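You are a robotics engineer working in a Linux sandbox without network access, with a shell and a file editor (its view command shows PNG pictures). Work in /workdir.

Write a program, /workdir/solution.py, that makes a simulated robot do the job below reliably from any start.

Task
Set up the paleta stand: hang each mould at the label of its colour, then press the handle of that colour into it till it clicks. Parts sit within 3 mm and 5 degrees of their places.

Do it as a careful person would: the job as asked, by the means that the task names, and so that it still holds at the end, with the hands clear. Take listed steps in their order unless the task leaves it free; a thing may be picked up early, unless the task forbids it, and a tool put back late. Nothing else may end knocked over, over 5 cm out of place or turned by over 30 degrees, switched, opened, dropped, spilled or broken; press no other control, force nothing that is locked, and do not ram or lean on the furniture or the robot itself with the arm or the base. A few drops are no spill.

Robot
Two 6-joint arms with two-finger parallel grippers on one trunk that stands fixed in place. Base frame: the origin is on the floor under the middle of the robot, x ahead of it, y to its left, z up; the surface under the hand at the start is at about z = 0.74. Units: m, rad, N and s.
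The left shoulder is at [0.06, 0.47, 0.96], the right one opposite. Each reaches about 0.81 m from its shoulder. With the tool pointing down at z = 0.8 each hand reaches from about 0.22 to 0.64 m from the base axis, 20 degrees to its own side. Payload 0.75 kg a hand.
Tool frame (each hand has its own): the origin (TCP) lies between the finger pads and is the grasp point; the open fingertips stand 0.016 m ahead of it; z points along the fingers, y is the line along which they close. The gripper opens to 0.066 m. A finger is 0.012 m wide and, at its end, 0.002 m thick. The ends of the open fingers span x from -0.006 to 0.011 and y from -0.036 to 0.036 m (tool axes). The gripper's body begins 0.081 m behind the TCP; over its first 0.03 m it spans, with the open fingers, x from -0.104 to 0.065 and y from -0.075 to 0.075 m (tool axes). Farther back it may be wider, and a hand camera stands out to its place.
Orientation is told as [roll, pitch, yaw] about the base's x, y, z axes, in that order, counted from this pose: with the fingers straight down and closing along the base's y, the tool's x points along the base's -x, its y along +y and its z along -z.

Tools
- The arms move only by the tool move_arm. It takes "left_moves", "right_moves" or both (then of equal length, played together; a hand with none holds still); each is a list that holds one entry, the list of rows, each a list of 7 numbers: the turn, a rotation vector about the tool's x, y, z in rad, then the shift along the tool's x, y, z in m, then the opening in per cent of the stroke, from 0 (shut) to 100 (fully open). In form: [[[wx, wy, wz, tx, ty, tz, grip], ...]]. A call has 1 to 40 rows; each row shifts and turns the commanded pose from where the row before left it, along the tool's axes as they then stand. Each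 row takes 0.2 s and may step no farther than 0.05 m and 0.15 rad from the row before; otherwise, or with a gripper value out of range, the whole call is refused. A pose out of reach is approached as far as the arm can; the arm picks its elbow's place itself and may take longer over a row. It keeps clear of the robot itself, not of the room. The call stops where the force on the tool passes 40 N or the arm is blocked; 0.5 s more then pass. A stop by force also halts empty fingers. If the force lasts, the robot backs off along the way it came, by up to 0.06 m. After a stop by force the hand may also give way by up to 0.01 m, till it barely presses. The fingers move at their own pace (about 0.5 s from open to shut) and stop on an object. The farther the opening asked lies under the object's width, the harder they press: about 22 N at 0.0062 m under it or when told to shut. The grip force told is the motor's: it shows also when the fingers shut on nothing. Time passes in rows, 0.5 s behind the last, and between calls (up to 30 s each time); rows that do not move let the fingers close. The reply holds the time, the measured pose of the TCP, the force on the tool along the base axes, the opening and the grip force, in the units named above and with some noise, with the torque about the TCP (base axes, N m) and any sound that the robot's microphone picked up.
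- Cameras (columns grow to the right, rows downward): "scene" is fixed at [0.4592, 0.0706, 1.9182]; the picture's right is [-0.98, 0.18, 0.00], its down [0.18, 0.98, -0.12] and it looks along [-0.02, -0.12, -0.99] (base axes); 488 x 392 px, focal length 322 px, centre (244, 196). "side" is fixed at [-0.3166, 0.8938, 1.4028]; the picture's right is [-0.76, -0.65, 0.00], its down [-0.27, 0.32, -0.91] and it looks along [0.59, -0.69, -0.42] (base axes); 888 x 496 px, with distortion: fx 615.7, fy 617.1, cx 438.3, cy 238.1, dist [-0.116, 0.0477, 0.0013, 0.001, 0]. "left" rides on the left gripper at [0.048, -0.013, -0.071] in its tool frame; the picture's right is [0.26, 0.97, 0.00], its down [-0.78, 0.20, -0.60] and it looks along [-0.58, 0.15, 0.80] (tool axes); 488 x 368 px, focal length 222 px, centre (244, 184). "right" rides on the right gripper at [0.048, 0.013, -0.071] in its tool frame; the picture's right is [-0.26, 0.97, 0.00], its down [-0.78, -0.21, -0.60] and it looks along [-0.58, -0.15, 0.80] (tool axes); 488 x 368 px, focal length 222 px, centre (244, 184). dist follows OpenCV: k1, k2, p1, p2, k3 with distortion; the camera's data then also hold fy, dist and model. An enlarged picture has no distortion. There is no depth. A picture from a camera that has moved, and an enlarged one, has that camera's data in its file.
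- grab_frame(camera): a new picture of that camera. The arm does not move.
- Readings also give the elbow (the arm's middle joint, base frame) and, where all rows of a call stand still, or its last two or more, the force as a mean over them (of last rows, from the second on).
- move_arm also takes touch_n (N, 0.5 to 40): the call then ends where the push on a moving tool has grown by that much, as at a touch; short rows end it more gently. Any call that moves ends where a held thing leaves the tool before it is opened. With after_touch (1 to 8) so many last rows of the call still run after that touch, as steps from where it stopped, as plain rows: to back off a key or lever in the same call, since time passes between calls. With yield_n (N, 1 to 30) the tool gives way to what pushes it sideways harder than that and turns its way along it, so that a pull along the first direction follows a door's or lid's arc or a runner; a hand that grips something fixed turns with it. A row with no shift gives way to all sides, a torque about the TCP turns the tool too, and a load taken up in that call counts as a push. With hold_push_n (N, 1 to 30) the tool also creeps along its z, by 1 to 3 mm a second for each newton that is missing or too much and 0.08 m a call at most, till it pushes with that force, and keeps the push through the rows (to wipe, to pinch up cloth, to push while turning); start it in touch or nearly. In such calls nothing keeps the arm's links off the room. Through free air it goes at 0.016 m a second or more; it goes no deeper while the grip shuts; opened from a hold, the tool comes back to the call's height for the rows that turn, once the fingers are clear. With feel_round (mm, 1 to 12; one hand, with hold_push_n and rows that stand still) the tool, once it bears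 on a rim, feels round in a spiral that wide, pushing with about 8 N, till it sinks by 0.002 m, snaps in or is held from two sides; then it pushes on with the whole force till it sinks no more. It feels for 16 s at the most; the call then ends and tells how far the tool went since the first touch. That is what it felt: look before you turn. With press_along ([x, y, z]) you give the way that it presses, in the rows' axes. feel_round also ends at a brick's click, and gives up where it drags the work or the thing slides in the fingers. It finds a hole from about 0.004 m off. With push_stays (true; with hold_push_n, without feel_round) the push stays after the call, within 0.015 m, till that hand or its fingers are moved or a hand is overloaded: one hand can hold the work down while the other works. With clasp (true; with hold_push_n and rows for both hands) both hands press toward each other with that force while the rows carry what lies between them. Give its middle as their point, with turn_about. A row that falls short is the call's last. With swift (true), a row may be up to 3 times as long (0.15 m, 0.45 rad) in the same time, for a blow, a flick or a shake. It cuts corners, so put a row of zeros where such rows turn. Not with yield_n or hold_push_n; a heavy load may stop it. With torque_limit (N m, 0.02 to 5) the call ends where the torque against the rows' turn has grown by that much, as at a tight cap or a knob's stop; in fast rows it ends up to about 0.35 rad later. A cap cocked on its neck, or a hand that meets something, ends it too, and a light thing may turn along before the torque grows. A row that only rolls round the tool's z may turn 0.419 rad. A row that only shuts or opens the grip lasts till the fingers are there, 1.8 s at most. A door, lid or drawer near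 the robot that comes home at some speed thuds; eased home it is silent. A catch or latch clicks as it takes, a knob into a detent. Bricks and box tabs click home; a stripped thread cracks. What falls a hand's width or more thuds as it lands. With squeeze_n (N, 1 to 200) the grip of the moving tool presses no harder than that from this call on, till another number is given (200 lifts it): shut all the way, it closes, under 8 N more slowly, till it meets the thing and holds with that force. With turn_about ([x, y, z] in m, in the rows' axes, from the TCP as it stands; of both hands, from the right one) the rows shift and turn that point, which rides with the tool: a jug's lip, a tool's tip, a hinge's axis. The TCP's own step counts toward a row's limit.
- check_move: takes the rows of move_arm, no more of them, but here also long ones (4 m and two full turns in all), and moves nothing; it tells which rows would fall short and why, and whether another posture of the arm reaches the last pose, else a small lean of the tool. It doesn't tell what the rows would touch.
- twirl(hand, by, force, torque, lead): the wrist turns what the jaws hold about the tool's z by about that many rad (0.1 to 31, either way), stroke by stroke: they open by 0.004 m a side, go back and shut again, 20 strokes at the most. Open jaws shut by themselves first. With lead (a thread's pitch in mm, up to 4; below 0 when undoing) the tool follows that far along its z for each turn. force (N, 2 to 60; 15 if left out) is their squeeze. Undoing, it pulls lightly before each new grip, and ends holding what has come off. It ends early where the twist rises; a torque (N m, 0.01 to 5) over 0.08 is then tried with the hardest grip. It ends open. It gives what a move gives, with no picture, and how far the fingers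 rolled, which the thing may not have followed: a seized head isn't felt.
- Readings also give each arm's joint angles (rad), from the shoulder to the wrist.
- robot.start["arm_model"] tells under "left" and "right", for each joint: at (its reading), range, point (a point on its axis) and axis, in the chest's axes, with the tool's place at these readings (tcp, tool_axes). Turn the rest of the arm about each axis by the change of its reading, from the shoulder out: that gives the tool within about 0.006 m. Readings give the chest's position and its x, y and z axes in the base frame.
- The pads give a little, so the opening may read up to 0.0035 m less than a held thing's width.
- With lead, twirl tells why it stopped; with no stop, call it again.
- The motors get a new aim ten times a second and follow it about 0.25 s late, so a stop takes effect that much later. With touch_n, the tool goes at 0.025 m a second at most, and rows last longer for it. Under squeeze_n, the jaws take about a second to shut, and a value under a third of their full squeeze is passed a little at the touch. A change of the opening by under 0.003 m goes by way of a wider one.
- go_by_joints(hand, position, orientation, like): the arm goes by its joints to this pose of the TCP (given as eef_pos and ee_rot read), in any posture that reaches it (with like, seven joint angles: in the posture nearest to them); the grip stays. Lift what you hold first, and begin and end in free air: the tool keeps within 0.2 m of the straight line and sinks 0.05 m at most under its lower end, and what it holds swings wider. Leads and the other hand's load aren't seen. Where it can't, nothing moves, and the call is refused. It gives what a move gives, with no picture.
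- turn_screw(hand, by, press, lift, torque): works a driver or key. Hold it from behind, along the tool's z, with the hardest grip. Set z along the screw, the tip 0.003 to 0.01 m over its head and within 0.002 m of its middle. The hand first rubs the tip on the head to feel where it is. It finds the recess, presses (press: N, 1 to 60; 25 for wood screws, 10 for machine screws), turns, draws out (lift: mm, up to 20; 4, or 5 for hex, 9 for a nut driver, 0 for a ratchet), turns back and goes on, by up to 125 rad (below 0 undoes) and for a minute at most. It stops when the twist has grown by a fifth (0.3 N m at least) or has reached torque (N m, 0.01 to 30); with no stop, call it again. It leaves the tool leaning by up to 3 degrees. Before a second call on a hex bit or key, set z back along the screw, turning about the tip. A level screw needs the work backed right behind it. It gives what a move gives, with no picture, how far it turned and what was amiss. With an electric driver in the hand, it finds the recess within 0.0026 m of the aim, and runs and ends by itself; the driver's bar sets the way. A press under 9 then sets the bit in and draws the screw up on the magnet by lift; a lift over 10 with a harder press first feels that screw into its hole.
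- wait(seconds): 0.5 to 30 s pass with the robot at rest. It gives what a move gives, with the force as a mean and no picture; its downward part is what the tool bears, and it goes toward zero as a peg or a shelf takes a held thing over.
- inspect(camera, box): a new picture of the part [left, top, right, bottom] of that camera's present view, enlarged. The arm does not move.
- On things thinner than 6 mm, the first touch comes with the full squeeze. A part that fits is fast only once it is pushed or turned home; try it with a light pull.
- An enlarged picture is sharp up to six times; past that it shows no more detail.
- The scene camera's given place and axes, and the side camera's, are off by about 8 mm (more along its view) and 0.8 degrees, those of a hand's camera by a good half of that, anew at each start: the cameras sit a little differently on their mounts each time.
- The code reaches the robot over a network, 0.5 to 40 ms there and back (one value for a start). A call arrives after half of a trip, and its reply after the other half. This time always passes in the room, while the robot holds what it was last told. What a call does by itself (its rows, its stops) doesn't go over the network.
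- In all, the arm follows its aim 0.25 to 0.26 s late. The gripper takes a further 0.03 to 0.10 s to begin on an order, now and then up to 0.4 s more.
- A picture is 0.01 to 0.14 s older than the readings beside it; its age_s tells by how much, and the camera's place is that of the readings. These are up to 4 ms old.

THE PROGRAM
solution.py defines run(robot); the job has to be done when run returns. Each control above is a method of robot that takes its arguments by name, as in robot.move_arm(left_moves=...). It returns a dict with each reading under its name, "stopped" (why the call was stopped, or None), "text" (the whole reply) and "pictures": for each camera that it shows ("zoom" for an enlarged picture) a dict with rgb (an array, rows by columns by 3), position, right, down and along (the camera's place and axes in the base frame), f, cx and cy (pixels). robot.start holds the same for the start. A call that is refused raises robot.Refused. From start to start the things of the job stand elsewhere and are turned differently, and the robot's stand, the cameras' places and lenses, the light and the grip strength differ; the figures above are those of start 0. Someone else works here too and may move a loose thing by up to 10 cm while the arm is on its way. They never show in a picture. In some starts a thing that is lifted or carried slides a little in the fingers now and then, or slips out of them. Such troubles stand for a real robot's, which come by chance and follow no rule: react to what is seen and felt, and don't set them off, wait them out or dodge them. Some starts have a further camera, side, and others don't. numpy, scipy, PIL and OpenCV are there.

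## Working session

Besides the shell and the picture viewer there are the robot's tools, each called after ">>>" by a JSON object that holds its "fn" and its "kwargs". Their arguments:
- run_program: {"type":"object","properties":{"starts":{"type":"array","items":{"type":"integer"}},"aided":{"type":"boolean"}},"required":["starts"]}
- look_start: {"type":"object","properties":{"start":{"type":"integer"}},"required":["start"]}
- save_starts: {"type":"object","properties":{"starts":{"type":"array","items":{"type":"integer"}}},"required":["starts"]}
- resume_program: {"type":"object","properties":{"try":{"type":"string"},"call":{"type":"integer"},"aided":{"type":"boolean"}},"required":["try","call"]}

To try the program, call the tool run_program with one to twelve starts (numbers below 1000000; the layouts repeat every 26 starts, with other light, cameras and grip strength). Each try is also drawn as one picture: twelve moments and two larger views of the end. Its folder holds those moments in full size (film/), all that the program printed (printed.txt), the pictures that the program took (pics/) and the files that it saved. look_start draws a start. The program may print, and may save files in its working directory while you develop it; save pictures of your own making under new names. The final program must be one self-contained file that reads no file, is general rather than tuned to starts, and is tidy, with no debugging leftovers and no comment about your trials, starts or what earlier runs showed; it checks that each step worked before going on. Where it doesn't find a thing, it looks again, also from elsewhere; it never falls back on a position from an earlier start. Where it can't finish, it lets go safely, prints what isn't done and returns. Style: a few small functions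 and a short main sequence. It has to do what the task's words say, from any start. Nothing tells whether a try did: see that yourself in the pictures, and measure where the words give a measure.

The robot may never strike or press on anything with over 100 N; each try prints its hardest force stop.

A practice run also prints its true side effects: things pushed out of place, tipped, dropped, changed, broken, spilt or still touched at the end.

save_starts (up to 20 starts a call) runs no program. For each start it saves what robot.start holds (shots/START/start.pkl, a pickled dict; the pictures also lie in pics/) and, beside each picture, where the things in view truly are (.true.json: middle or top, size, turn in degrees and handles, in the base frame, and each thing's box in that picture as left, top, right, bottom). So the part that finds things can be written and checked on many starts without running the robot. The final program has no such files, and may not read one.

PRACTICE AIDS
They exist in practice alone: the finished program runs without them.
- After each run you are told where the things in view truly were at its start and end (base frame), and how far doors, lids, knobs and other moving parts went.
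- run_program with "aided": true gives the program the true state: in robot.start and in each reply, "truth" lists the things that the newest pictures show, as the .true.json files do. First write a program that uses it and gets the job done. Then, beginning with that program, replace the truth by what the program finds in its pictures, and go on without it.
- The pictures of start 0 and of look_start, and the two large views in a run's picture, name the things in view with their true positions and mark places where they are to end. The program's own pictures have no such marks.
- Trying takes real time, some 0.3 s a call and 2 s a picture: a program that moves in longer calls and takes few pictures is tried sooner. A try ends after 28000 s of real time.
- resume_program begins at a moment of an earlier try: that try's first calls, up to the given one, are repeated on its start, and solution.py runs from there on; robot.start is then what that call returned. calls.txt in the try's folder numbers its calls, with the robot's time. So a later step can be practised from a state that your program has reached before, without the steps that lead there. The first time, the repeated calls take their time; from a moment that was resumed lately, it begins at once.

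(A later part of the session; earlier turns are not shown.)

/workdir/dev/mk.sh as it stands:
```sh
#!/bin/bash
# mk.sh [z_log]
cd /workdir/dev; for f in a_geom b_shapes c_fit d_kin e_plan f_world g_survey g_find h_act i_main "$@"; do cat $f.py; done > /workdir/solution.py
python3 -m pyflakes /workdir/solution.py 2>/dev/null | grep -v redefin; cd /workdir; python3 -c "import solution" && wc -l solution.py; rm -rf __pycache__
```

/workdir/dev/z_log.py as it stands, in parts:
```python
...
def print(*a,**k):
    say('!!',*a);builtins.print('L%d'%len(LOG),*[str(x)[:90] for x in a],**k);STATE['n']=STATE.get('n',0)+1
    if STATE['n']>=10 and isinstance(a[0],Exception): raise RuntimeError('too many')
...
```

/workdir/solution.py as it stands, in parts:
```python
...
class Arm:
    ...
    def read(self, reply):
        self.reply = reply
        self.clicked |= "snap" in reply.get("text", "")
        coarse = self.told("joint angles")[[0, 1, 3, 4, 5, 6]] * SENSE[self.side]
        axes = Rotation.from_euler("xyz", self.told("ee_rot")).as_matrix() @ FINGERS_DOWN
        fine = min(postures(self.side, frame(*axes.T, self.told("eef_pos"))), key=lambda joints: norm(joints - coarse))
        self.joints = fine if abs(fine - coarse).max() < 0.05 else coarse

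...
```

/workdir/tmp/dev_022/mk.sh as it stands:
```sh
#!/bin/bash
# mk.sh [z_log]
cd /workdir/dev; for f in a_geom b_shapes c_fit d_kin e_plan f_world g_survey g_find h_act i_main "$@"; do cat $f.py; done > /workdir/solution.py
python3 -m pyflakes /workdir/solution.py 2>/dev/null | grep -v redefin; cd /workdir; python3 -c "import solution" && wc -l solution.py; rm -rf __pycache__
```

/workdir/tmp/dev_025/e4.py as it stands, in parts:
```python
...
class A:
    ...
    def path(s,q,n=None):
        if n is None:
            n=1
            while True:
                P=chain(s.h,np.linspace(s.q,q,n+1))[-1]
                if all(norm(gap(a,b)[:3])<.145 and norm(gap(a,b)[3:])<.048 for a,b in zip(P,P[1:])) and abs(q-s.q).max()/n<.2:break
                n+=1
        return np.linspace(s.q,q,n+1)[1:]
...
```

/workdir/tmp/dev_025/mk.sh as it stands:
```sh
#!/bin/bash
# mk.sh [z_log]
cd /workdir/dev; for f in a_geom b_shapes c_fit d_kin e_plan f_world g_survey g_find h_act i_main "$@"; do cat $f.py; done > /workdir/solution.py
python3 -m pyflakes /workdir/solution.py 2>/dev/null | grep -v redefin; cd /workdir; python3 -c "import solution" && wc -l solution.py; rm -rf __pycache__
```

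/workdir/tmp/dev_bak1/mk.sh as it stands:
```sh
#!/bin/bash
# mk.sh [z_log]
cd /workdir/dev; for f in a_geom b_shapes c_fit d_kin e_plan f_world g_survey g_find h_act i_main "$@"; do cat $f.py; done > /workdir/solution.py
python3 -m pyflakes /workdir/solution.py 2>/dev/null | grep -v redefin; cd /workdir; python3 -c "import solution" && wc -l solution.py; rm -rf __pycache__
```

View /tmp/r3.png

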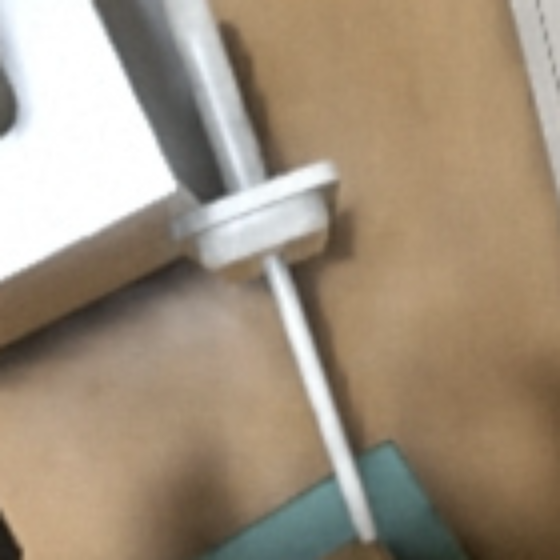

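```bash
cd /workdir/dev; ./mk.sh; cp ../solution.py final_candidate_6.py; diff final_candidate_5.py final_candidate_6.py
```

```text
1788 solution.py
1201,1203c1201,1212
<     """Fits a thing where it is thought to be or, if that is plainly better, as if it had been nudged from there."""
<     here, doubt = world.compare(eye, view, thing), world.doubt.copy()
<     if here.share() < 0.85 and here.due > 20 and not thing.carrier:
---
>     """Fits a thing where it is thought to be or, if that is plainly better, as if it had been nudged from there.
> 
>     A handle that has only been seen from afar may also lie rolled about its stick.
>     """
>     def rolled(degrees):
>         thing.pose = pose @ turn(Z * rad(degrees))
>         found = world.compare(eye, view, thing)
>         return found.score() - 10 * bool(degrees), found, thing.pose
> 
>     here, doubt, pose = world.compare(eye, view, thing), world.doubt.copy(), thing.pose
>     may_roll = thing.shape is HANDLE and eye in world.arms and not thing.seen_close
>     if here.share() < (0.92 if may_roll else 0.85) and here.due > 20 and not thing.carrier:
1207,1210c1216,1219
<         nudged_fit = world.compare(eye, view, thing)
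<         if nudged_fit.share() > here.share() + 0.08 and nudged_fit.score() > here.score() + 6:
<             return nudged_fit
<         world.doubt = doubt
---
>         _, other, thing.pose = max(map(rolled, range(-75, 91, 15) if may_roll else [0]), key=lambda item: item[0])
>         if other.share() > here.share() + 0.08 and other.score() > here.score() + 6:
>             return other
>         world.doubt, thing.pose = doubt, pose
1719a1729
>         world.task.seen_close = False
```

>>> {"fn": "run_program", "kwargs": {"starts": [4076,4102,3038,3039,3040,3041,3042,3043,3044,3045,3046,3049]}}

```text
start 4076: the program ran to its end; ended at 556 s after 442 calls; force stops 0; side effects: none; picture: runs/058_start4076/film.png
truly, at the start (base frame, m): paleta stand middle [0.548, -0.041, 0.779], turned -93.0 degrees; green paleta mould middle [0.511, 0.25, 0.765], turned -87.0 degrees; pink paleta mould middle [0.503, 0.394, 0.765], turned -87.0 degrees; yellow paleta mould middle [0.514, 0.178, 0.765], turned -87.0 degrees; white paleta mould middle [0.507, 0.322, 0.765], turned -87.0 degrees; green paleta handle middle [0.442, -0.44, 0.796], turned 109.0 degrees; pink paleta handle middle [0.596, -0.455, 0.764], turned -83.0 degrees; yellow paleta handle middle [0.372, -0.364, 0.758], turned -16.0 degrees; white paleta handle middle [0.573, -0.211, 0.763], turned 168.0 degrees; handle holder middle [0.514, -0.355, 0.78], turned -85.0 degrees; mould board middle [0.509, 0.286, 0.748], turned -87.0 degrees; paleta leaflet middle [0.76, -0.065, 0.873], turned -99.0 degrees
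truly, at the end (base frame, m): paleta stand middle [0.548, -0.041, 0.779], turned -93.0 degrees; green paleta mould middle [0.553, 0.064, 0.796], turned 87.0 degrees; pink paleta mould middle [0.55, -0.006, 0.796], turned 86.0 degrees; yellow paleta mould middle [0.546, -0.075, 0.796], turned 87.0 degrees; white paleta mould middle [0.542, -0.145, 0.796], turned 87.0 degrees; green paleta handle middle [0.553, 0.064, 0.831], turned 88.0 degrees; pink paleta handle middle [0.55, -0.006, 0.831], turned 86.0 degrees; yellow paleta handle middle [0.546, -0.075, 0.831], turned 87.0 degrees; white paleta handle middle [0.542, -0.145, 0.831], turned 87.0 degrees
there is less room at the white handle than it seemed
the right arm was stopped: stopped in row 4 (right hand): the held thing left the tool; the commanded pose is now the measured one
the white handle is not where it was

start 4102: the program ran to its end; ended at 517 s after 414 calls; force stops 0; side effects: none; picture: runs/058_start4102/film.png
truly, at the start (base frame, m): paleta stand middle [0.548, -0.041, 0.779], turned -93.0 degrees; green paleta mould middle [0.511, 0.25, 0.765], turned -87.0 degrees; pink paleta mould middle [0.503, 0.394, 0.765], turned -87.0 degrees; yellow paleta mould middle [0.514, 0.178, 0.765], turned -87.0 degrees; white paleta mould middle [0.507, 0.322, 0.765], turned -87.0 degrees; green paleta handle middle [0.442, -0.44, 0.796], turned 109.0 degrees; pink paleta handle middle [0.596, -0.455, 0.764], turned -83.0 degrees; yellow paleta handle middle [0.372, -0.364, 0.758], turned -16.0 degrees; white paleta handle middle [0.573, -0.211, 0.763], turned 168.0 degrees; mould board middle [0.509, 0.286, 0.748], turned -87.0 degrees; handle holder middle [0.514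, -0.355, 0.78], turned -85.0 degrees
truly, at the end (base frame, m): paleta stand middle [0.548, -0.041, 0.779], turned -93.0 degrees; green paleta mould middle [0.553, 0.064, 0.796], turned 87.0 degrees; pink paleta mould middle [0.55, -0.005, 0.796], turned 87.0 degrees; yellow paleta mould middle [0.546, -0.075, 0.796], turned 87.0 degrees; white paleta mould middle [0.542, -0.145, 0.796], turned 87.0 degrees; green paleta handle middle [0.553, 0.064, 0.831], turned -93.0 degrees; pink paleta handle middle [0.55, -0.005, 0.831], turned 86.0 degrees; yellow paleta handle middle [0.546, -0.075, 0.831], turned 86.0 degrees; white paleta handle middle [0.542, -0.145, 0.831], turned -93.0 degrees
there is less room at the pink handle than it seemed
the white handle has slid in the fingers

start 3038: the program ran to its end; ended at 703 s after 561 calls; force stops 0; side effects: none; picture: runs/058_start3038/film.png
truly, at the start (base frame, m): paleta stand middle [0.378, -0.145, 0.779], turned -100.0 degrees; green paleta mould middle [0.351, 0.146, 0.765], turned -91.0 degrees; pink paleta mould middle [0.354, 0.29, 0.765], turned -91.0 degrees; yellow paleta mould middle [0.349, 0.074, 0.765], turned -91.0 degrees; white paleta mould middle [0.353, 0.218, 0.765], turned -91.0 degrees; green paleta handle middle [0.416, -0.598, 0.758], turned 66.0 degrees; pink paleta handle middle [0.5, -0.49, 0.758], turned 132.0 degrees; yellow paleta handle middle [0.285, -0.407, 0.816], turned -84.0 degrees; white paleta handle middle [0.474, -0.324, 0.758], turned 8.0 degrees; mould board middle [0.352, 0.182, 0.748], turned -91.0 degrees; handle holder middle [0.33, -0.448, 0.78], turned -84.0 degrees; paleta leaflet middle [0.631, -0.118, 0.873], turned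 -90.0 degrees
truly, at the end (base frame, m): paleta stand middle [0.378, -0.145, 0.779], turned -100.0 degrees; green paleta mould middle [0.396, -0.041, 0.796], turned 80.0 degrees; pink paleta mould middle [0.385, -0.11, 0.796], turned 79.0 degrees; yellow paleta mould middle [0.372, -0.18, 0.796], turned 80.0 degrees; white paleta mould middle [0.36, -0.249, 0.796], turned -100.0 degrees; green paleta handle middle [0.396, -0.041, 0.831], turned -100.0 degrees; pink paleta handle middle [0.385, -0.11, 0.831], turned 78.0 degrees; yellow paleta handle middle [0.372, -0.18, 0.831], turned 80.0 degrees; white paleta handle middle [0.36, -0.249, 0.831], turned 80.0 degrees; handle holder middle [0.33, -0.448, 0.78], turned -84.0 degrees; folded blue t-shirt middle [0.393, 0.548, 0.771], turned -89.0 degrees; folded blue t-shirt middle [0.397, 0.541, 0.75], turned -91.0 degrees
the green mould is not seen in the hand
there is less room at the yellow mould than it seemed
the left arm was stopped: stopped in row 8 (left hand): the held thing left the tool; the commanded pose is now the measured one

start 3039: the program ran to its end; ended at 500 s after 401 calls; force stops 0; side effects: none; picture: runs/058_start3039/film.png
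truly, at the start (base frame, m): paleta stand middle [0.444, -0.001, 0.779], turned -110.0 degrees; green paleta mould middle [0.411, 0.287, 0.765], turned -95.0 degrees; pink paleta mould middle [0.424, 0.431, 0.765], turned -95.0 degrees; yellow paleta mould middle [0.405, 0.215, 0.765], turned -95.0 degrees; white paleta mould middle [0.418, 0.359, 0.765], turned -95.0 degrees; green paleta handle middle [0.39, -0.471, 0.758], turned -173.0 degrees; pink paleta handle middle [0.579, -0.324, 0.758], turned -58.0 degrees; yellow paleta handle middle [0.383, -0.246, 0.81], turned -70.0 degrees; white paleta handle middle [0.523, -0.274, 0.758], turned 99.0 degrees; handle holder middle [0.38, -0.299, 0.78], turned -93.0 degrees; mould board middle [0.415, 0.323, 0.748], turned -95.0 degrees; paleta leaflet middle [0.68, 0.032, 0.873], turned -82.0 degrees
truly, at the end (base frame, m): paleta stand middle [0.444, -0.001, 0.779], turned -110.0 degrees; green paleta mould middle [0.48, 0.098, 0.796], turned 70.0 degrees; pink paleta mould middle [0.457, 0.031, 0.796], turned 70.0 degrees; yellow paleta mould middle [0.433, -0.034, 0.796], turned 70.0 degrees; white paleta mould middle [0.41, -0.1, 0.796], turned 70.0 degrees; green paleta handle middle [0.48, 0.098, 0.831], turned 70.0 degrees; pink paleta handle middle [0.457, 0.031, 0.831], turned -110.0 degrees; yellow paleta handle middle [0.433, -0.034, 0.831], turned -110.0 degrees; white paleta handle middle [0.41, -0.1, 0.831], turned 70.0 degrees
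the right arm finds no free way
the white handle has slid in the fingers

start 3040: the program ran to its end; ended at 459 s after 362 calls; force stops 0; side effects: none; picture: runs/058_start3040/film.png
truly, at the start (base frame, m): paleta stand middle [0.424, 0.01, 0.779], turned -102.0 degrees; green paleta mould middle [0.443, 0.3, 0.765], turned -88.0 degrees; pink paleta mould middle [0.437, 0.443, 0.765], turned -88.0 degrees; yellow paleta mould middle [0.446, 0.228, 0.765], turned -88.0 degrees; white paleta mould middle [0.44, 0.371, 0.765], turned -88.0 degrees; green paleta handle middle [0.447, -0.439, 0.758], turned -83.0 degrees; pink paleta handle middle [0.61, -0.339, 0.771], turned 19.0 degrees; yellow paleta handle middle [0.311, -0.209, 0.796], turned 33.0 degrees; white paleta handle middle [0.538, -0.26, 0.758], turned -119.0 degrees; handle holder middle [0.388, -0.304, 0.78], turned -88.0 degrees; mould board middle [0.441, 0.336, 0.748], turned -88.0 degrees; paleta leaflet middle [0.672, -0.003, 0.873], turned -92.0 degrees
truly, at the end (base frame, m): paleta stand middle [0.424, 0.01, 0.779], turned -102.0 degrees; green paleta mould middle [0.445, 0.112, 0.796], turned 77.0 degrees; pink paleta mould middle [0.43, 0.044, 0.796], turned 78.0 degrees; yellow paleta mould middle [0.416, -0.023, 0.796], turned 78.0 degrees; white paleta mould middle [0.402, -0.092, 0.796], turned 78.0 degrees; green paleta handle middle [0.445, 0.112, 0.831], turned -103.0 degrees; pink paleta handle middle [0.43, 0.044, 0.831], turned 79.0 degrees; yellow paleta handle middle [0.416, -0.023, 0.831], turned -102.0 degrees; white paleta handle middle [0.402, -0.092, 0.831], turned -102.0 degrees

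start 3041: the program ran to its end; ended at 536 s after 441 calls; force stops 0; side effects: none; picture: runs/058_start3041/film.png
truly, at the start (base frame, m): paleta stand middle [0.499, 0.002, 0.779], turned -98.0 degrees; green paleta mould middle [0.43, 0.293, 0.765], turned -80.0 degrees; pink paleta mould middle [0.406, 0.435, 0.765], turned -80.0 degrees; yellow paleta mould middle [0.442, 0.222, 0.765], turned -80.0 degrees; white paleta mould middle [0.418, 0.364, 0.765], turned -80.0 degrees; green paleta handle middle [0.379, -0.491, 0.758], turned -105.0 degrees; pink paleta handle middle [0.478, -0.461, 0.756], turned 156.0 degrees; yellow paleta handle middle [0.315, -0.267, 0.756], turned 77.0 degrees; white paleta handle middle [0.481, -0.293, 0.816], turned -101.0 degrees; handle holder middle [0.433, -0.329, 0.78], turned -101.0 degrees; paleta leaflet middle [0.725, 0.033, 0.873], turned -92.0 degrees; mould board middle [0.424, 0.328, 0.748], turned -80.0 degrees
truly, at the end (base frame, m): paleta stand middle [0.499, 0.002, 0.779], turned -98.0 degrees; green paleta mould middle [0.513, 0.105, 0.796], turned 82.0 degrees; pink paleta mould middle [0.504, 0.036, 0.796], turned 83.0 degrees; yellow paleta mould middle [0.494, -0.032, 0.796], turned 83.0 degrees; white paleta mould middle [0.486, -0.102, 0.796], turned 82.0 degrees; green paleta handle middle [0.513, 0.105, 0.831], turned -98.0 degrees; pink paleta handle middle [0.504, 0.036, 0.831], turned -97.0 degrees; yellow paleta handle middle [0.494, -0.032, 0.831], turned -96.0 degrees; white paleta handle middle [0.486, -0.102, 0.831], turned 83.0 degrees
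the pink handle is not where it was
the yellow handle has slid in the fingers

start 3042: the program ran to its end; ended at 627 s after 521 calls; force stops 0; side effects: none; picture: runs/058_start3042/film.png
truly, at the start (base frame, m): paleta stand middle [0.503, -0.073, 0.779], turned -107.0 degrees; green paleta mould middle [0.528, 0.238, 0.765], turned -73.0 degrees; pink paleta mould middle [0.486, 0.376, 0.765], turned -73.0 degrees; yellow paleta mould middle [0.55, 0.169, 0.765], turned -73.0 degrees; white paleta mould middle [0.507, 0.307, 0.765], turned -73.0 degrees; green paleta handle middle [0.367, -0.535, 0.758], turned 112.0 degrees; pink paleta handle middle [0.652, -0.406, 0.758], turned -71.0 degrees; yellow paleta handle middle [0.405, -0.293, 0.758], turned -31.0 degrees; white paleta handle middle [0.521, -0.351, 0.816], turned -85.0 degrees; mould board middle [0.518, 0.273, 0.748], turned -73.0 degrees; handle holder middle [0.485, -0.4, 0.78], turned -85.0 degrees
truly, at the end (base frame, m): paleta stand middle [0.503, -0.073, 0.779], turned -107.0 degrees; green paleta mould middle [0.534, 0.028, 0.796], turned 73.0 degrees; pink paleta mould middle [0.513, -0.041, 0.796], turned 73.0 degrees; yellow paleta mould middle [0.473, 0.001, 0.758], turned -38.0 degrees; white paleta mould middle [0.471, -0.174, 0.796], turned 73.0 degrees; green paleta handle middle [0.534, 0.028, 0.831], turned -107.0 degrees; pink paleta handle middle [0.513, -0.041, 0.831], turned -107.0 degrees; yellow paleta handle middle [0.405, -0.293, 0.758], turned -31.0 degrees; white paleta handle middle [0.471, -0.174, 0.831], turned -106.0 degrees
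the right arm was stopped: stopped in row 12 (right hand): the held thing left the tool; the commanded pose is now the measured one
the yellow mould cannot be grasped
the yellow mould cannot be grasped
the yellow mould cannot be grasped
the yellow mould cannot be grasped
the yellow mould cannot be grasped
the yellow mould cannot be grasped
the yellow mould cannot be grasped
the yellow mould cannot be grasped
the yellow mould cannot be grasped
the yellow mould cannot be grasped
the yellow mould cannot be grasped
the yellow mould cannot be grasped
the yellow mould cannot be grasped
not done: the yellow mould is not in its place
not done: the yellow handle is not in its place

start 3043: the program ran to its end; ended at 614 s after 447 calls; force stops 0; side effects: none; picture: runs/058_start3043/film.png
truly, at the start (base frame, m): paleta stand middle [0.49, -0.039, 0.779], turned -78.0 degrees; green paleta mould middle [0.464, 0.244, 0.765], turned -92.0 degrees; pink paleta mould middle [0.47, 0.388, 0.765], turned -92.0 degrees; yellow paleta mould middle [0.461, 0.173, 0.765], turned -92.0 degrees; white paleta mould middle [0.467, 0.316, 0.765], turned -92.0 degrees; green paleta handle middle [0.375, -0.425, 0.796], turned 113.0 degrees; pink paleta handle middle [0.585, -0.328, 0.758], turned -34.0 degrees; yellow paleta handle middle [0.324, -0.287, 0.758], turned 9.0 degrees; white paleta handle middle [0.494, -0.306, 0.816], turned -88.0 degrees; mould board middle [0.465, 0.28, 0.748], turned -92.0 degrees; handle holder middle [0.456, -0.352, 0.78], turned -88.0 degrees; paleta leaflet middle [0.731, -0.007, 0.873], turned -89.0 degrees
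truly, at the end (base frame, m): paleta stand middle [0.491, -0.039, 0.779], turned -78.0 degrees; green paleta mould middle [0.468, 0.064, 0.796], turned 103.0 degrees; pink paleta mould middle [0.483, -0.004, 0.796], turned 103.0 degrees; yellow paleta mould middle [0.499, -0.073, 0.796], turned 102.0 degrees; white paleta mould middle [0.513, -0.141, 0.796], turned 102.0 degrees; green paleta handle middle [0.468, 0.064, 0.831], turned 104.0 degrees; pink paleta handle middle [0.483, -0.004, 0.831], turned -77.0 degrees; yellow paleta handle middle [0.499, -0.073, 0.831], turned -77.0 degrees; white paleta handle middle [0.513, -0.141, 0.831], turned 102.0 degrees
the white handle is not to be seen

start 3044: the program ran to its end; ended at 470 s after 361 calls; force stops 0; side effects: none; picture: runs/058_start3044/film.png
truly, at the start (base frame, m): paleta stand middle [0.448, 0.0, 0.779], turned -90.0 degrees; green paleta mould middle [0.386, 0.3, 0.765], turned -107.0 degrees; pink paleta mould middle [0.429, 0.437, 0.765], turned -107.0 degrees; yellow paleta mould middle [0.364, 0.231, 0.765], turned -107.0 degrees; white paleta mould middle [0.408, 0.369, 0.765], turned -107.0 degrees; green paleta handle middle [0.281, -0.268, 0.754], turned -93.0 degrees; pink paleta handle middle [0.438, -0.345, 0.816], turned -90.0 degrees; yellow paleta handle middle [0.4, -0.206, 0.762], turned 161.0 degrees; white paleta handle middle [0.539, -0.187, 0.758], turned 44.0 degrees; handle holder middle [0.398, -0.3, 0.78], turned -90.0 degrees; mould board middle [0.397, 0.334, 0.748], turned -107.0 degrees; paleta leaflet middle [0.672, -0.035, 0.873], turned -82.0 degrees
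truly, at the end (base frame, m): paleta stand middle [0.448, 0.0, 0.779], turned -90.0 degrees; green paleta mould middle [0.448, 0.106, 0.796], turned 90.0 degrees; pink paleta mould middle [0.449, 0.036, 0.796], turned 90.0 degrees; yellow paleta mould middle [0.447, -0.036, 0.796], turned 90.0 degrees; white paleta mould middle [0.449, -0.105, 0.796], turned 90.0 degrees; green paleta handle middle [0.448, 0.106, 0.831], turned 89.0 degrees; pink paleta handle middle [0.449, 0.036, 0.831], turned 90.0 degrees; yellow paleta handle middle [0.447, -0.036, 0.831], turned 91.0 degrees; white paleta handle middle [0.449, -0.105, 0.831], turned 90.0 degrees

start 3045: the program ran to its end; ended at 481 s after 392 calls; force stops 0; side effects: none; picture: runs/058_start3045/film.png
truly, at the start (base frame, m): paleta stand middle [0.498, -0.004, 0.779], turned -96.0 degrees; green paleta mould middle [0.443, 0.296, 0.765], turned -87.0 degrees; pink paleta mould middle [0.435, 0.439, 0.765], turned -87.0 degrees; yellow paleta mould middle [0.447, 0.224, 0.765], turned -87.0 degrees; white paleta mould middle [0.439, 0.367, 0.765], turned -87.0 degrees; green paleta handle middle [0.302, -0.436, 0.758], turned 140.0 degrees; pink paleta handle middle [0.611, -0.359, 0.758], turned -120.0 degrees; yellow paleta handle middle [0.37, -0.252, 0.816], turned -79.0 degrees; white paleta handle middle [0.531, -0.249, 0.758], turned -140.0 degrees; handle holder middle [0.418, -0.289, 0.78], turned -79.0 degrees; mould board middle [0.441, 0.331, 0.748], turned -87.0 degrees; paleta leaflet middle [0.718, -0.012, 0.873], turned -78.0 degrees
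truly, at the end (base frame, m): paleta stand middle [0.498, -0.004, 0.779], turned -96.0 degrees; green paleta mould middle [0.508, 0.1, 0.796], turned 85.0 degrees; pink paleta mould middle [0.503, 0.032, 0.796], turned 84.0 degrees; yellow paleta mould middle [0.495, -0.038, 0.796], turned 84.0 degrees; white paleta mould middle [0.489, -0.108, 0.796], turned 84.0 degrees; green paleta handle middle [0.508, 0.1, 0.831], turned -95.0 degrees; pink paleta handle middle [0.503, 0.032, 0.831], turned -96.0 degrees; yellow paleta handle middle [0.495, -0.038, 0.831], turned 84.0 degrees; white paleta handle middle [0.489, -0.108, 0.831], turned 84.0 degrees

start 3046: the program ran to its end; ended at 820 s after 597 calls; force stops 0; side effects: none; picture: runs/058_start3046/film.png
truly, at the start (base frame, m): paleta stand middle [0.559, 0.007, 0.779], turned -77.0 degrees; green paleta mould middle [0.501, 0.29, 0.765], turned -89.0 degrees; pink paleta mould middle [0.498, 0.434, 0.765], turned -89.0 degrees; yellow paleta mould middle [0.502, 0.218, 0.765], turned -89.0 degrees; white paleta mould middle [0.499, 0.362, 0.765], turned -89.0 degrees; green paleta handle middle [0.453, -0.32, 0.816], turned -90.0 degrees; pink paleta handle middle [0.631, -0.275, 0.758], turned -83.0 degrees; yellow paleta handle middle [0.475, -0.144, 0.758], turned -70.0 degrees; white paleta handle middle [0.628, -0.214, 0.758], turned 133.0 degrees; handle holder middle [0.493, -0.275, 0.78], turned -90.0 degrees; paleta leaflet middle [0.784, -0.035, 0.873], turned -95.0 degrees
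truly, at the end (base frame, m): paleta stand middle [0.559, 0.007, 0.779], turned -77.0 degrees; green paleta mould middle [0.537, 0.109, 0.796], turned 103.0 degrees; pink paleta mould middle [0.552, 0.04, 0.796], turned 103.0 degrees; yellow paleta mould middle [0.568, -0.026, 0.796], turned 103.0 degrees; white paleta mould middle [0.583, -0.095, 0.796], turned 103.0 degrees; green paleta handle middle [0.537, 0.109, 0.831], turned -77.0 degrees; pink paleta handle middle [0.552, 0.04, 0.831], turned 103.0 degrees; yellow paleta handle middle [0.568, -0.026, 0.831], turned -77.0 degrees; white paleta handle middle [0.583, -0.095, 0.831], turned 103.0 degrees
the left arm was stopped: stopped in row 9 (left hand): the held thing left the tool; the commanded pose is now the measured one
the yellow mould is not seen in the hand
the yellow mould is not seen in the hand
the yellow mould is not seen in the hand
the yellow mould is not seen in the hand
the left arm was stopped: stopped in row 3 (left hand): the held thing left the tool; the commanded pose is now the measured one

start 3049: the program ran to its end; ended at 601 s after 497 calls; force stops 0; side effects: none; picture: runs/058_start3049/film.png
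truly, at the start (base frame, m): paleta stand middle [0.403, -0.06, 0.779], turned -82.0 degrees; green paleta mould middle [0.369, 0.252, 0.765], turned -80.0 degrees; pink paleta mould middle [0.345, 0.394, 0.765], turned -80.0 degrees; yellow paleta mould middle [0.381, 0.181, 0.765], turned -80.0 degrees; white paleta mould middle [0.357, 0.323, 0.765], turned -80.0 degrees; green paleta handle middle [0.296, -0.504, 0.758], turned -23.0 degrees; pink paleta handle middle [0.399, -0.497, 0.758], turned -112.0 degrees; yellow paleta handle middle [0.258, -0.305, 0.758], turned -102.0 degrees; white paleta handle middle [0.452, -0.3, 0.816], turned -91.0 degrees; handle holder middle [0.411, -0.344, 0.78], turned -91.0 degrees; mould board middle [0.363, 0.288, 0.748], turned -80.0 degrees; paleta leaflet middle [0.672, -0.057, 0.873], turned -100.0 degrees
truly, at the end (base frame, m): paleta stand middle [0.403, -0.06, 0.779], turned -82.0 degrees; green paleta mould middle [0.388, 0.044, 0.796], turned 98.0 degrees; pink paleta mould middle [0.399, -0.025, 0.796], turned 98.0 degrees; yellow paleta mould middle [0.409, -0.094, 0.796], turned 98.0 degrees; white paleta mould middle [0.418, -0.164, 0.796], turned 98.0 degrees; green paleta handle middle [0.388, 0.044, 0.831], turned -82.0 degrees; pink paleta handle middle [0.399, -0.025, 0.831], turned -83.0 degrees; yellow paleta handle middle [0.409, -0.094, 0.831], turned 98.0 degrees; white paleta handle middle [0.418, -0.164, 0.831], turned -81.0 degrees
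the yellow mould is not where it was
the left arm cannot get there
```

```bash
cd /workdir/runs/058_start3042; python3 - <<'EOF'
import json, glob, os
from PIL import Image, ImageDraw
allp=sorted(os.path.basename(p)[:-4] for p in glob.glob('pics/*.png') if 'zoom' not in p)
sc=[i for i,n in enumerate(allp) if 'scene' in n]
print(' '.join(allp[sc[2]-3:sc[2]+16]))
names=allp[sc[2]-2:sc[2]+7]
W,H=488,368
im=Image.new('RGB',(W*3,H*3))
for i,n in enumerate(names):
    p=Image.open(f'pics/{n}.png').convert('RGB').resize((W,H)); ImageDraw.Draw(p).text((3,3),n,fill=(255,0,0))
    im.paste(p,((i%3)*W,(i//3)*H))
im.save('/tmp/sheet_3042.png')
EOF
sed -n '/^STAND/,/^HOLDER/p' /workdir/dev/b_shapes.py | head -30; ls -d /workdir/runs/*/log.pkl | while read p; do s=$(echo $p | sed 's/.*start//; s/\/.*//'); [ $((s % 26)) -eq 0 ] 2>/dev/null && echo $p; done
```

```text
201_right 204_right 207_right 213_scene 224_left 227_scene 237_left 239_scene 249_left 252_scene 262_left 264_scene 274_left 276_scene 286_left 288_scene 298_left 300_scene 310_left
STAND_TOP, COLLAR = 78, 22
SEATS = {colour: shift(x * MM, 0, (STAND_TOP + COLLAR) * MM) for colour, x in SLOTS.items()}

MOULD = Shape([loft((0, 28, 15.5, 4.5), (-COLLAR, 28, 15.5, 4.5)), loft((-21, 24.05, 11.55, 4.5), (-88, 21, 8.3, 4.9))],
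              [(ring(*size), None) for size in ((-1.5, 24.8, 12.3, 4.8), (-19.3, 24.7, 12.3, 4.3), (-81.7, 18.5, 5.6, 4.8))],
              throats=[ring(0, 27, 14.5), ring(-1.6, 24.8, 12.3), ring(-20, 21.8, 9.6)])
HANDLE = Shape([loft((3, 28, 15.5, 4.8), (0, 28, 15.5, 4.8)),
                loft((1, 24.6, 12.55, 6), (-4.3, 24.6, 12.55, 6), (-5.9, 23.4, 11.1, 5)),
                loft((-5, 7, 2.15, 1.7), (-60, 7, 2.15, 1.7), (-66, 4, 1.4, 1.2)),
                loft((2, 8.55, 4.2, 3), (20.05, 8.55, 4.2, 3)),
                loft((20, 8.55, 4.2, 3), (30, 12, 4.7, 4), (43, 12, 4.7, 4), (47, 9, 3.7, 3))], spacing=2.5 * MM)
CLOSE_UP = {MOULD: MOULD, HANDLE: Shape(HANDLE.solids, [(ring(47, 9, 3.7, 3), None)], 2.5 * MM)}
STAND = Shape([block(-150, 150, -45, 30, STAND_TOP - 2.5, STAND_TOP), block(-150, 150, -45, 45, 0, 2.5),
               block(-150, -148, -44, 29, 3, STAND_TOP - 3), block(148, 150, -44, 29, 3, STAND_TOP - 3)],
              [(ring(STAND_TOP, 25, 12.2, 4, x), None) for x in SLOTS.values()]
              + [(ring(STAND_TOP, 28, 10, 0, x, -30.3), colour) for colour, x in SLOTS.items()], 4 * MM)
HOLDER = Shape([block(-100, 100, -75, 75, 0, 10), block(-85, 85, 22, 62, 10.2, 80), block(-85, 85, -62, -22, 10.2, 80)],
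/workdir/runs/005_start0/log.pkl
/workdir/runs/008_start0/log.pkl
/workdir/runs/017_start0/log.pkl
/workdir/runs/018_start0/log.pkl
/workdir/runs/019_start0/log.pkl
/workdir/runs/021_start0/log.pkl
/workdir/runs/026_start0/log.pkl
/workdir/runs/027_start52/log.pkl
/workdir/runs/033_start78/log.pkl
/workdir/runs/999/log.pkl
```

View /tmp/sheet_3042.png

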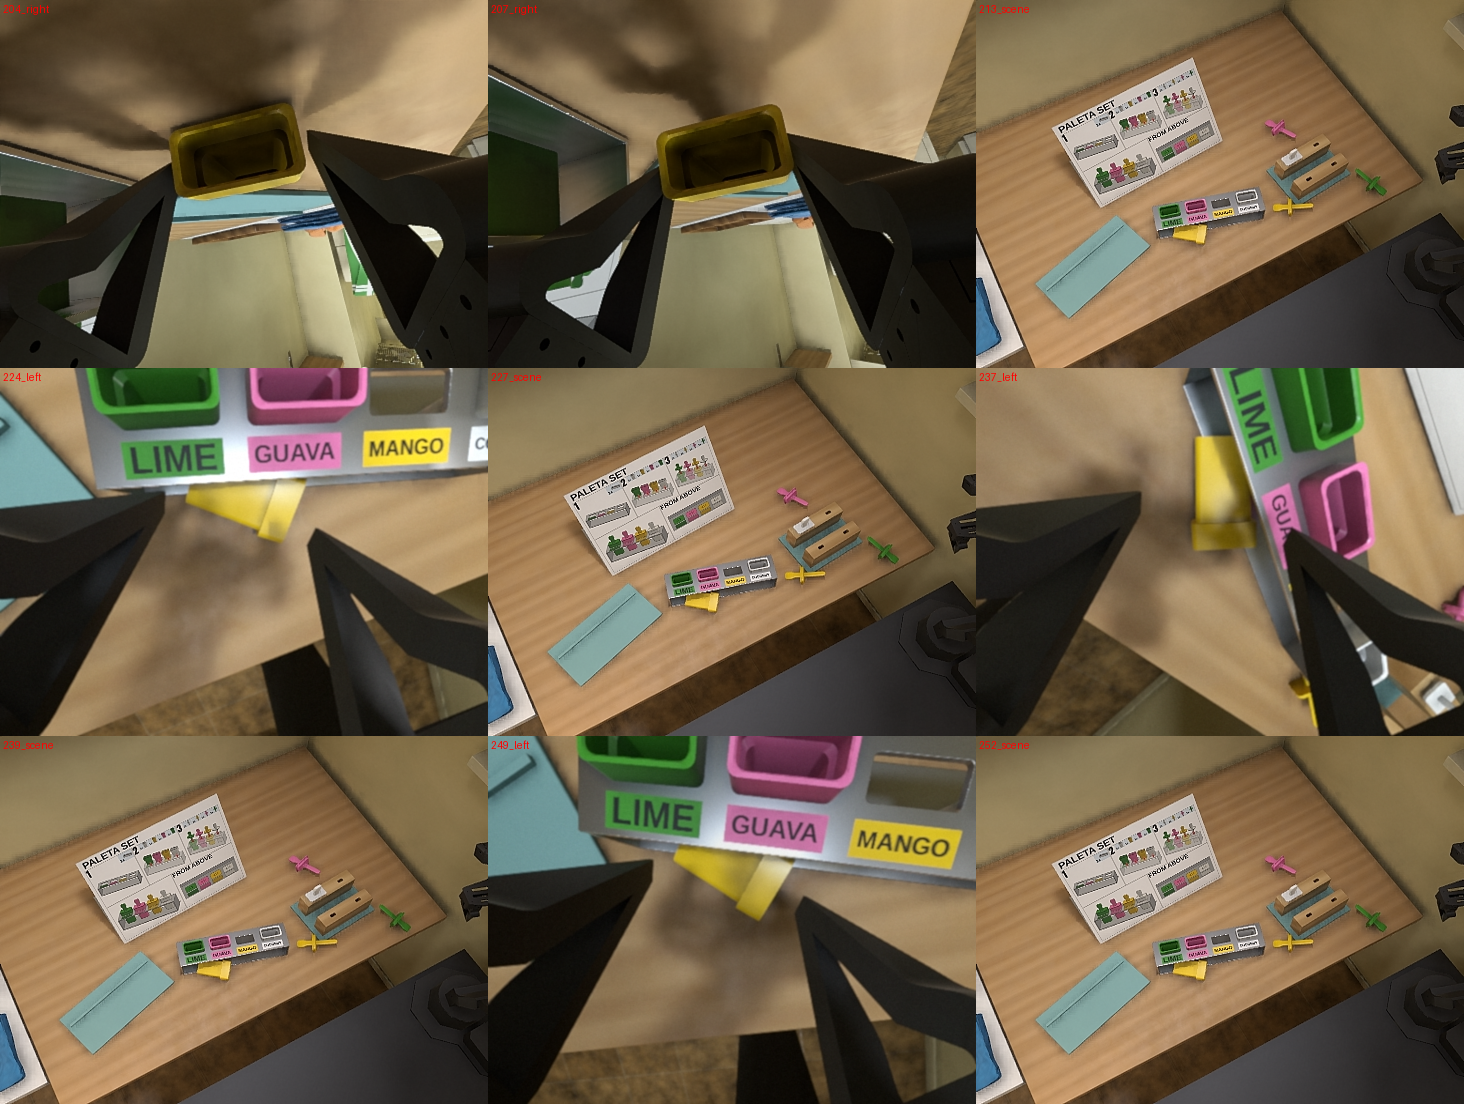

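```bash
cd /workdir; cmp solution.py dev/final_candidate_6.py && echo same; wc -l solution.py; python -c "import ast;ast.parse(open('solution.py').read());print('parses')"; grep -nE "truth|open\(|pickle|imwrite|\.save\(|np\.load|start [0-9]+|TODO|debug" solution.py | head -20
```

```text
same
1788 solution.py
parses
```

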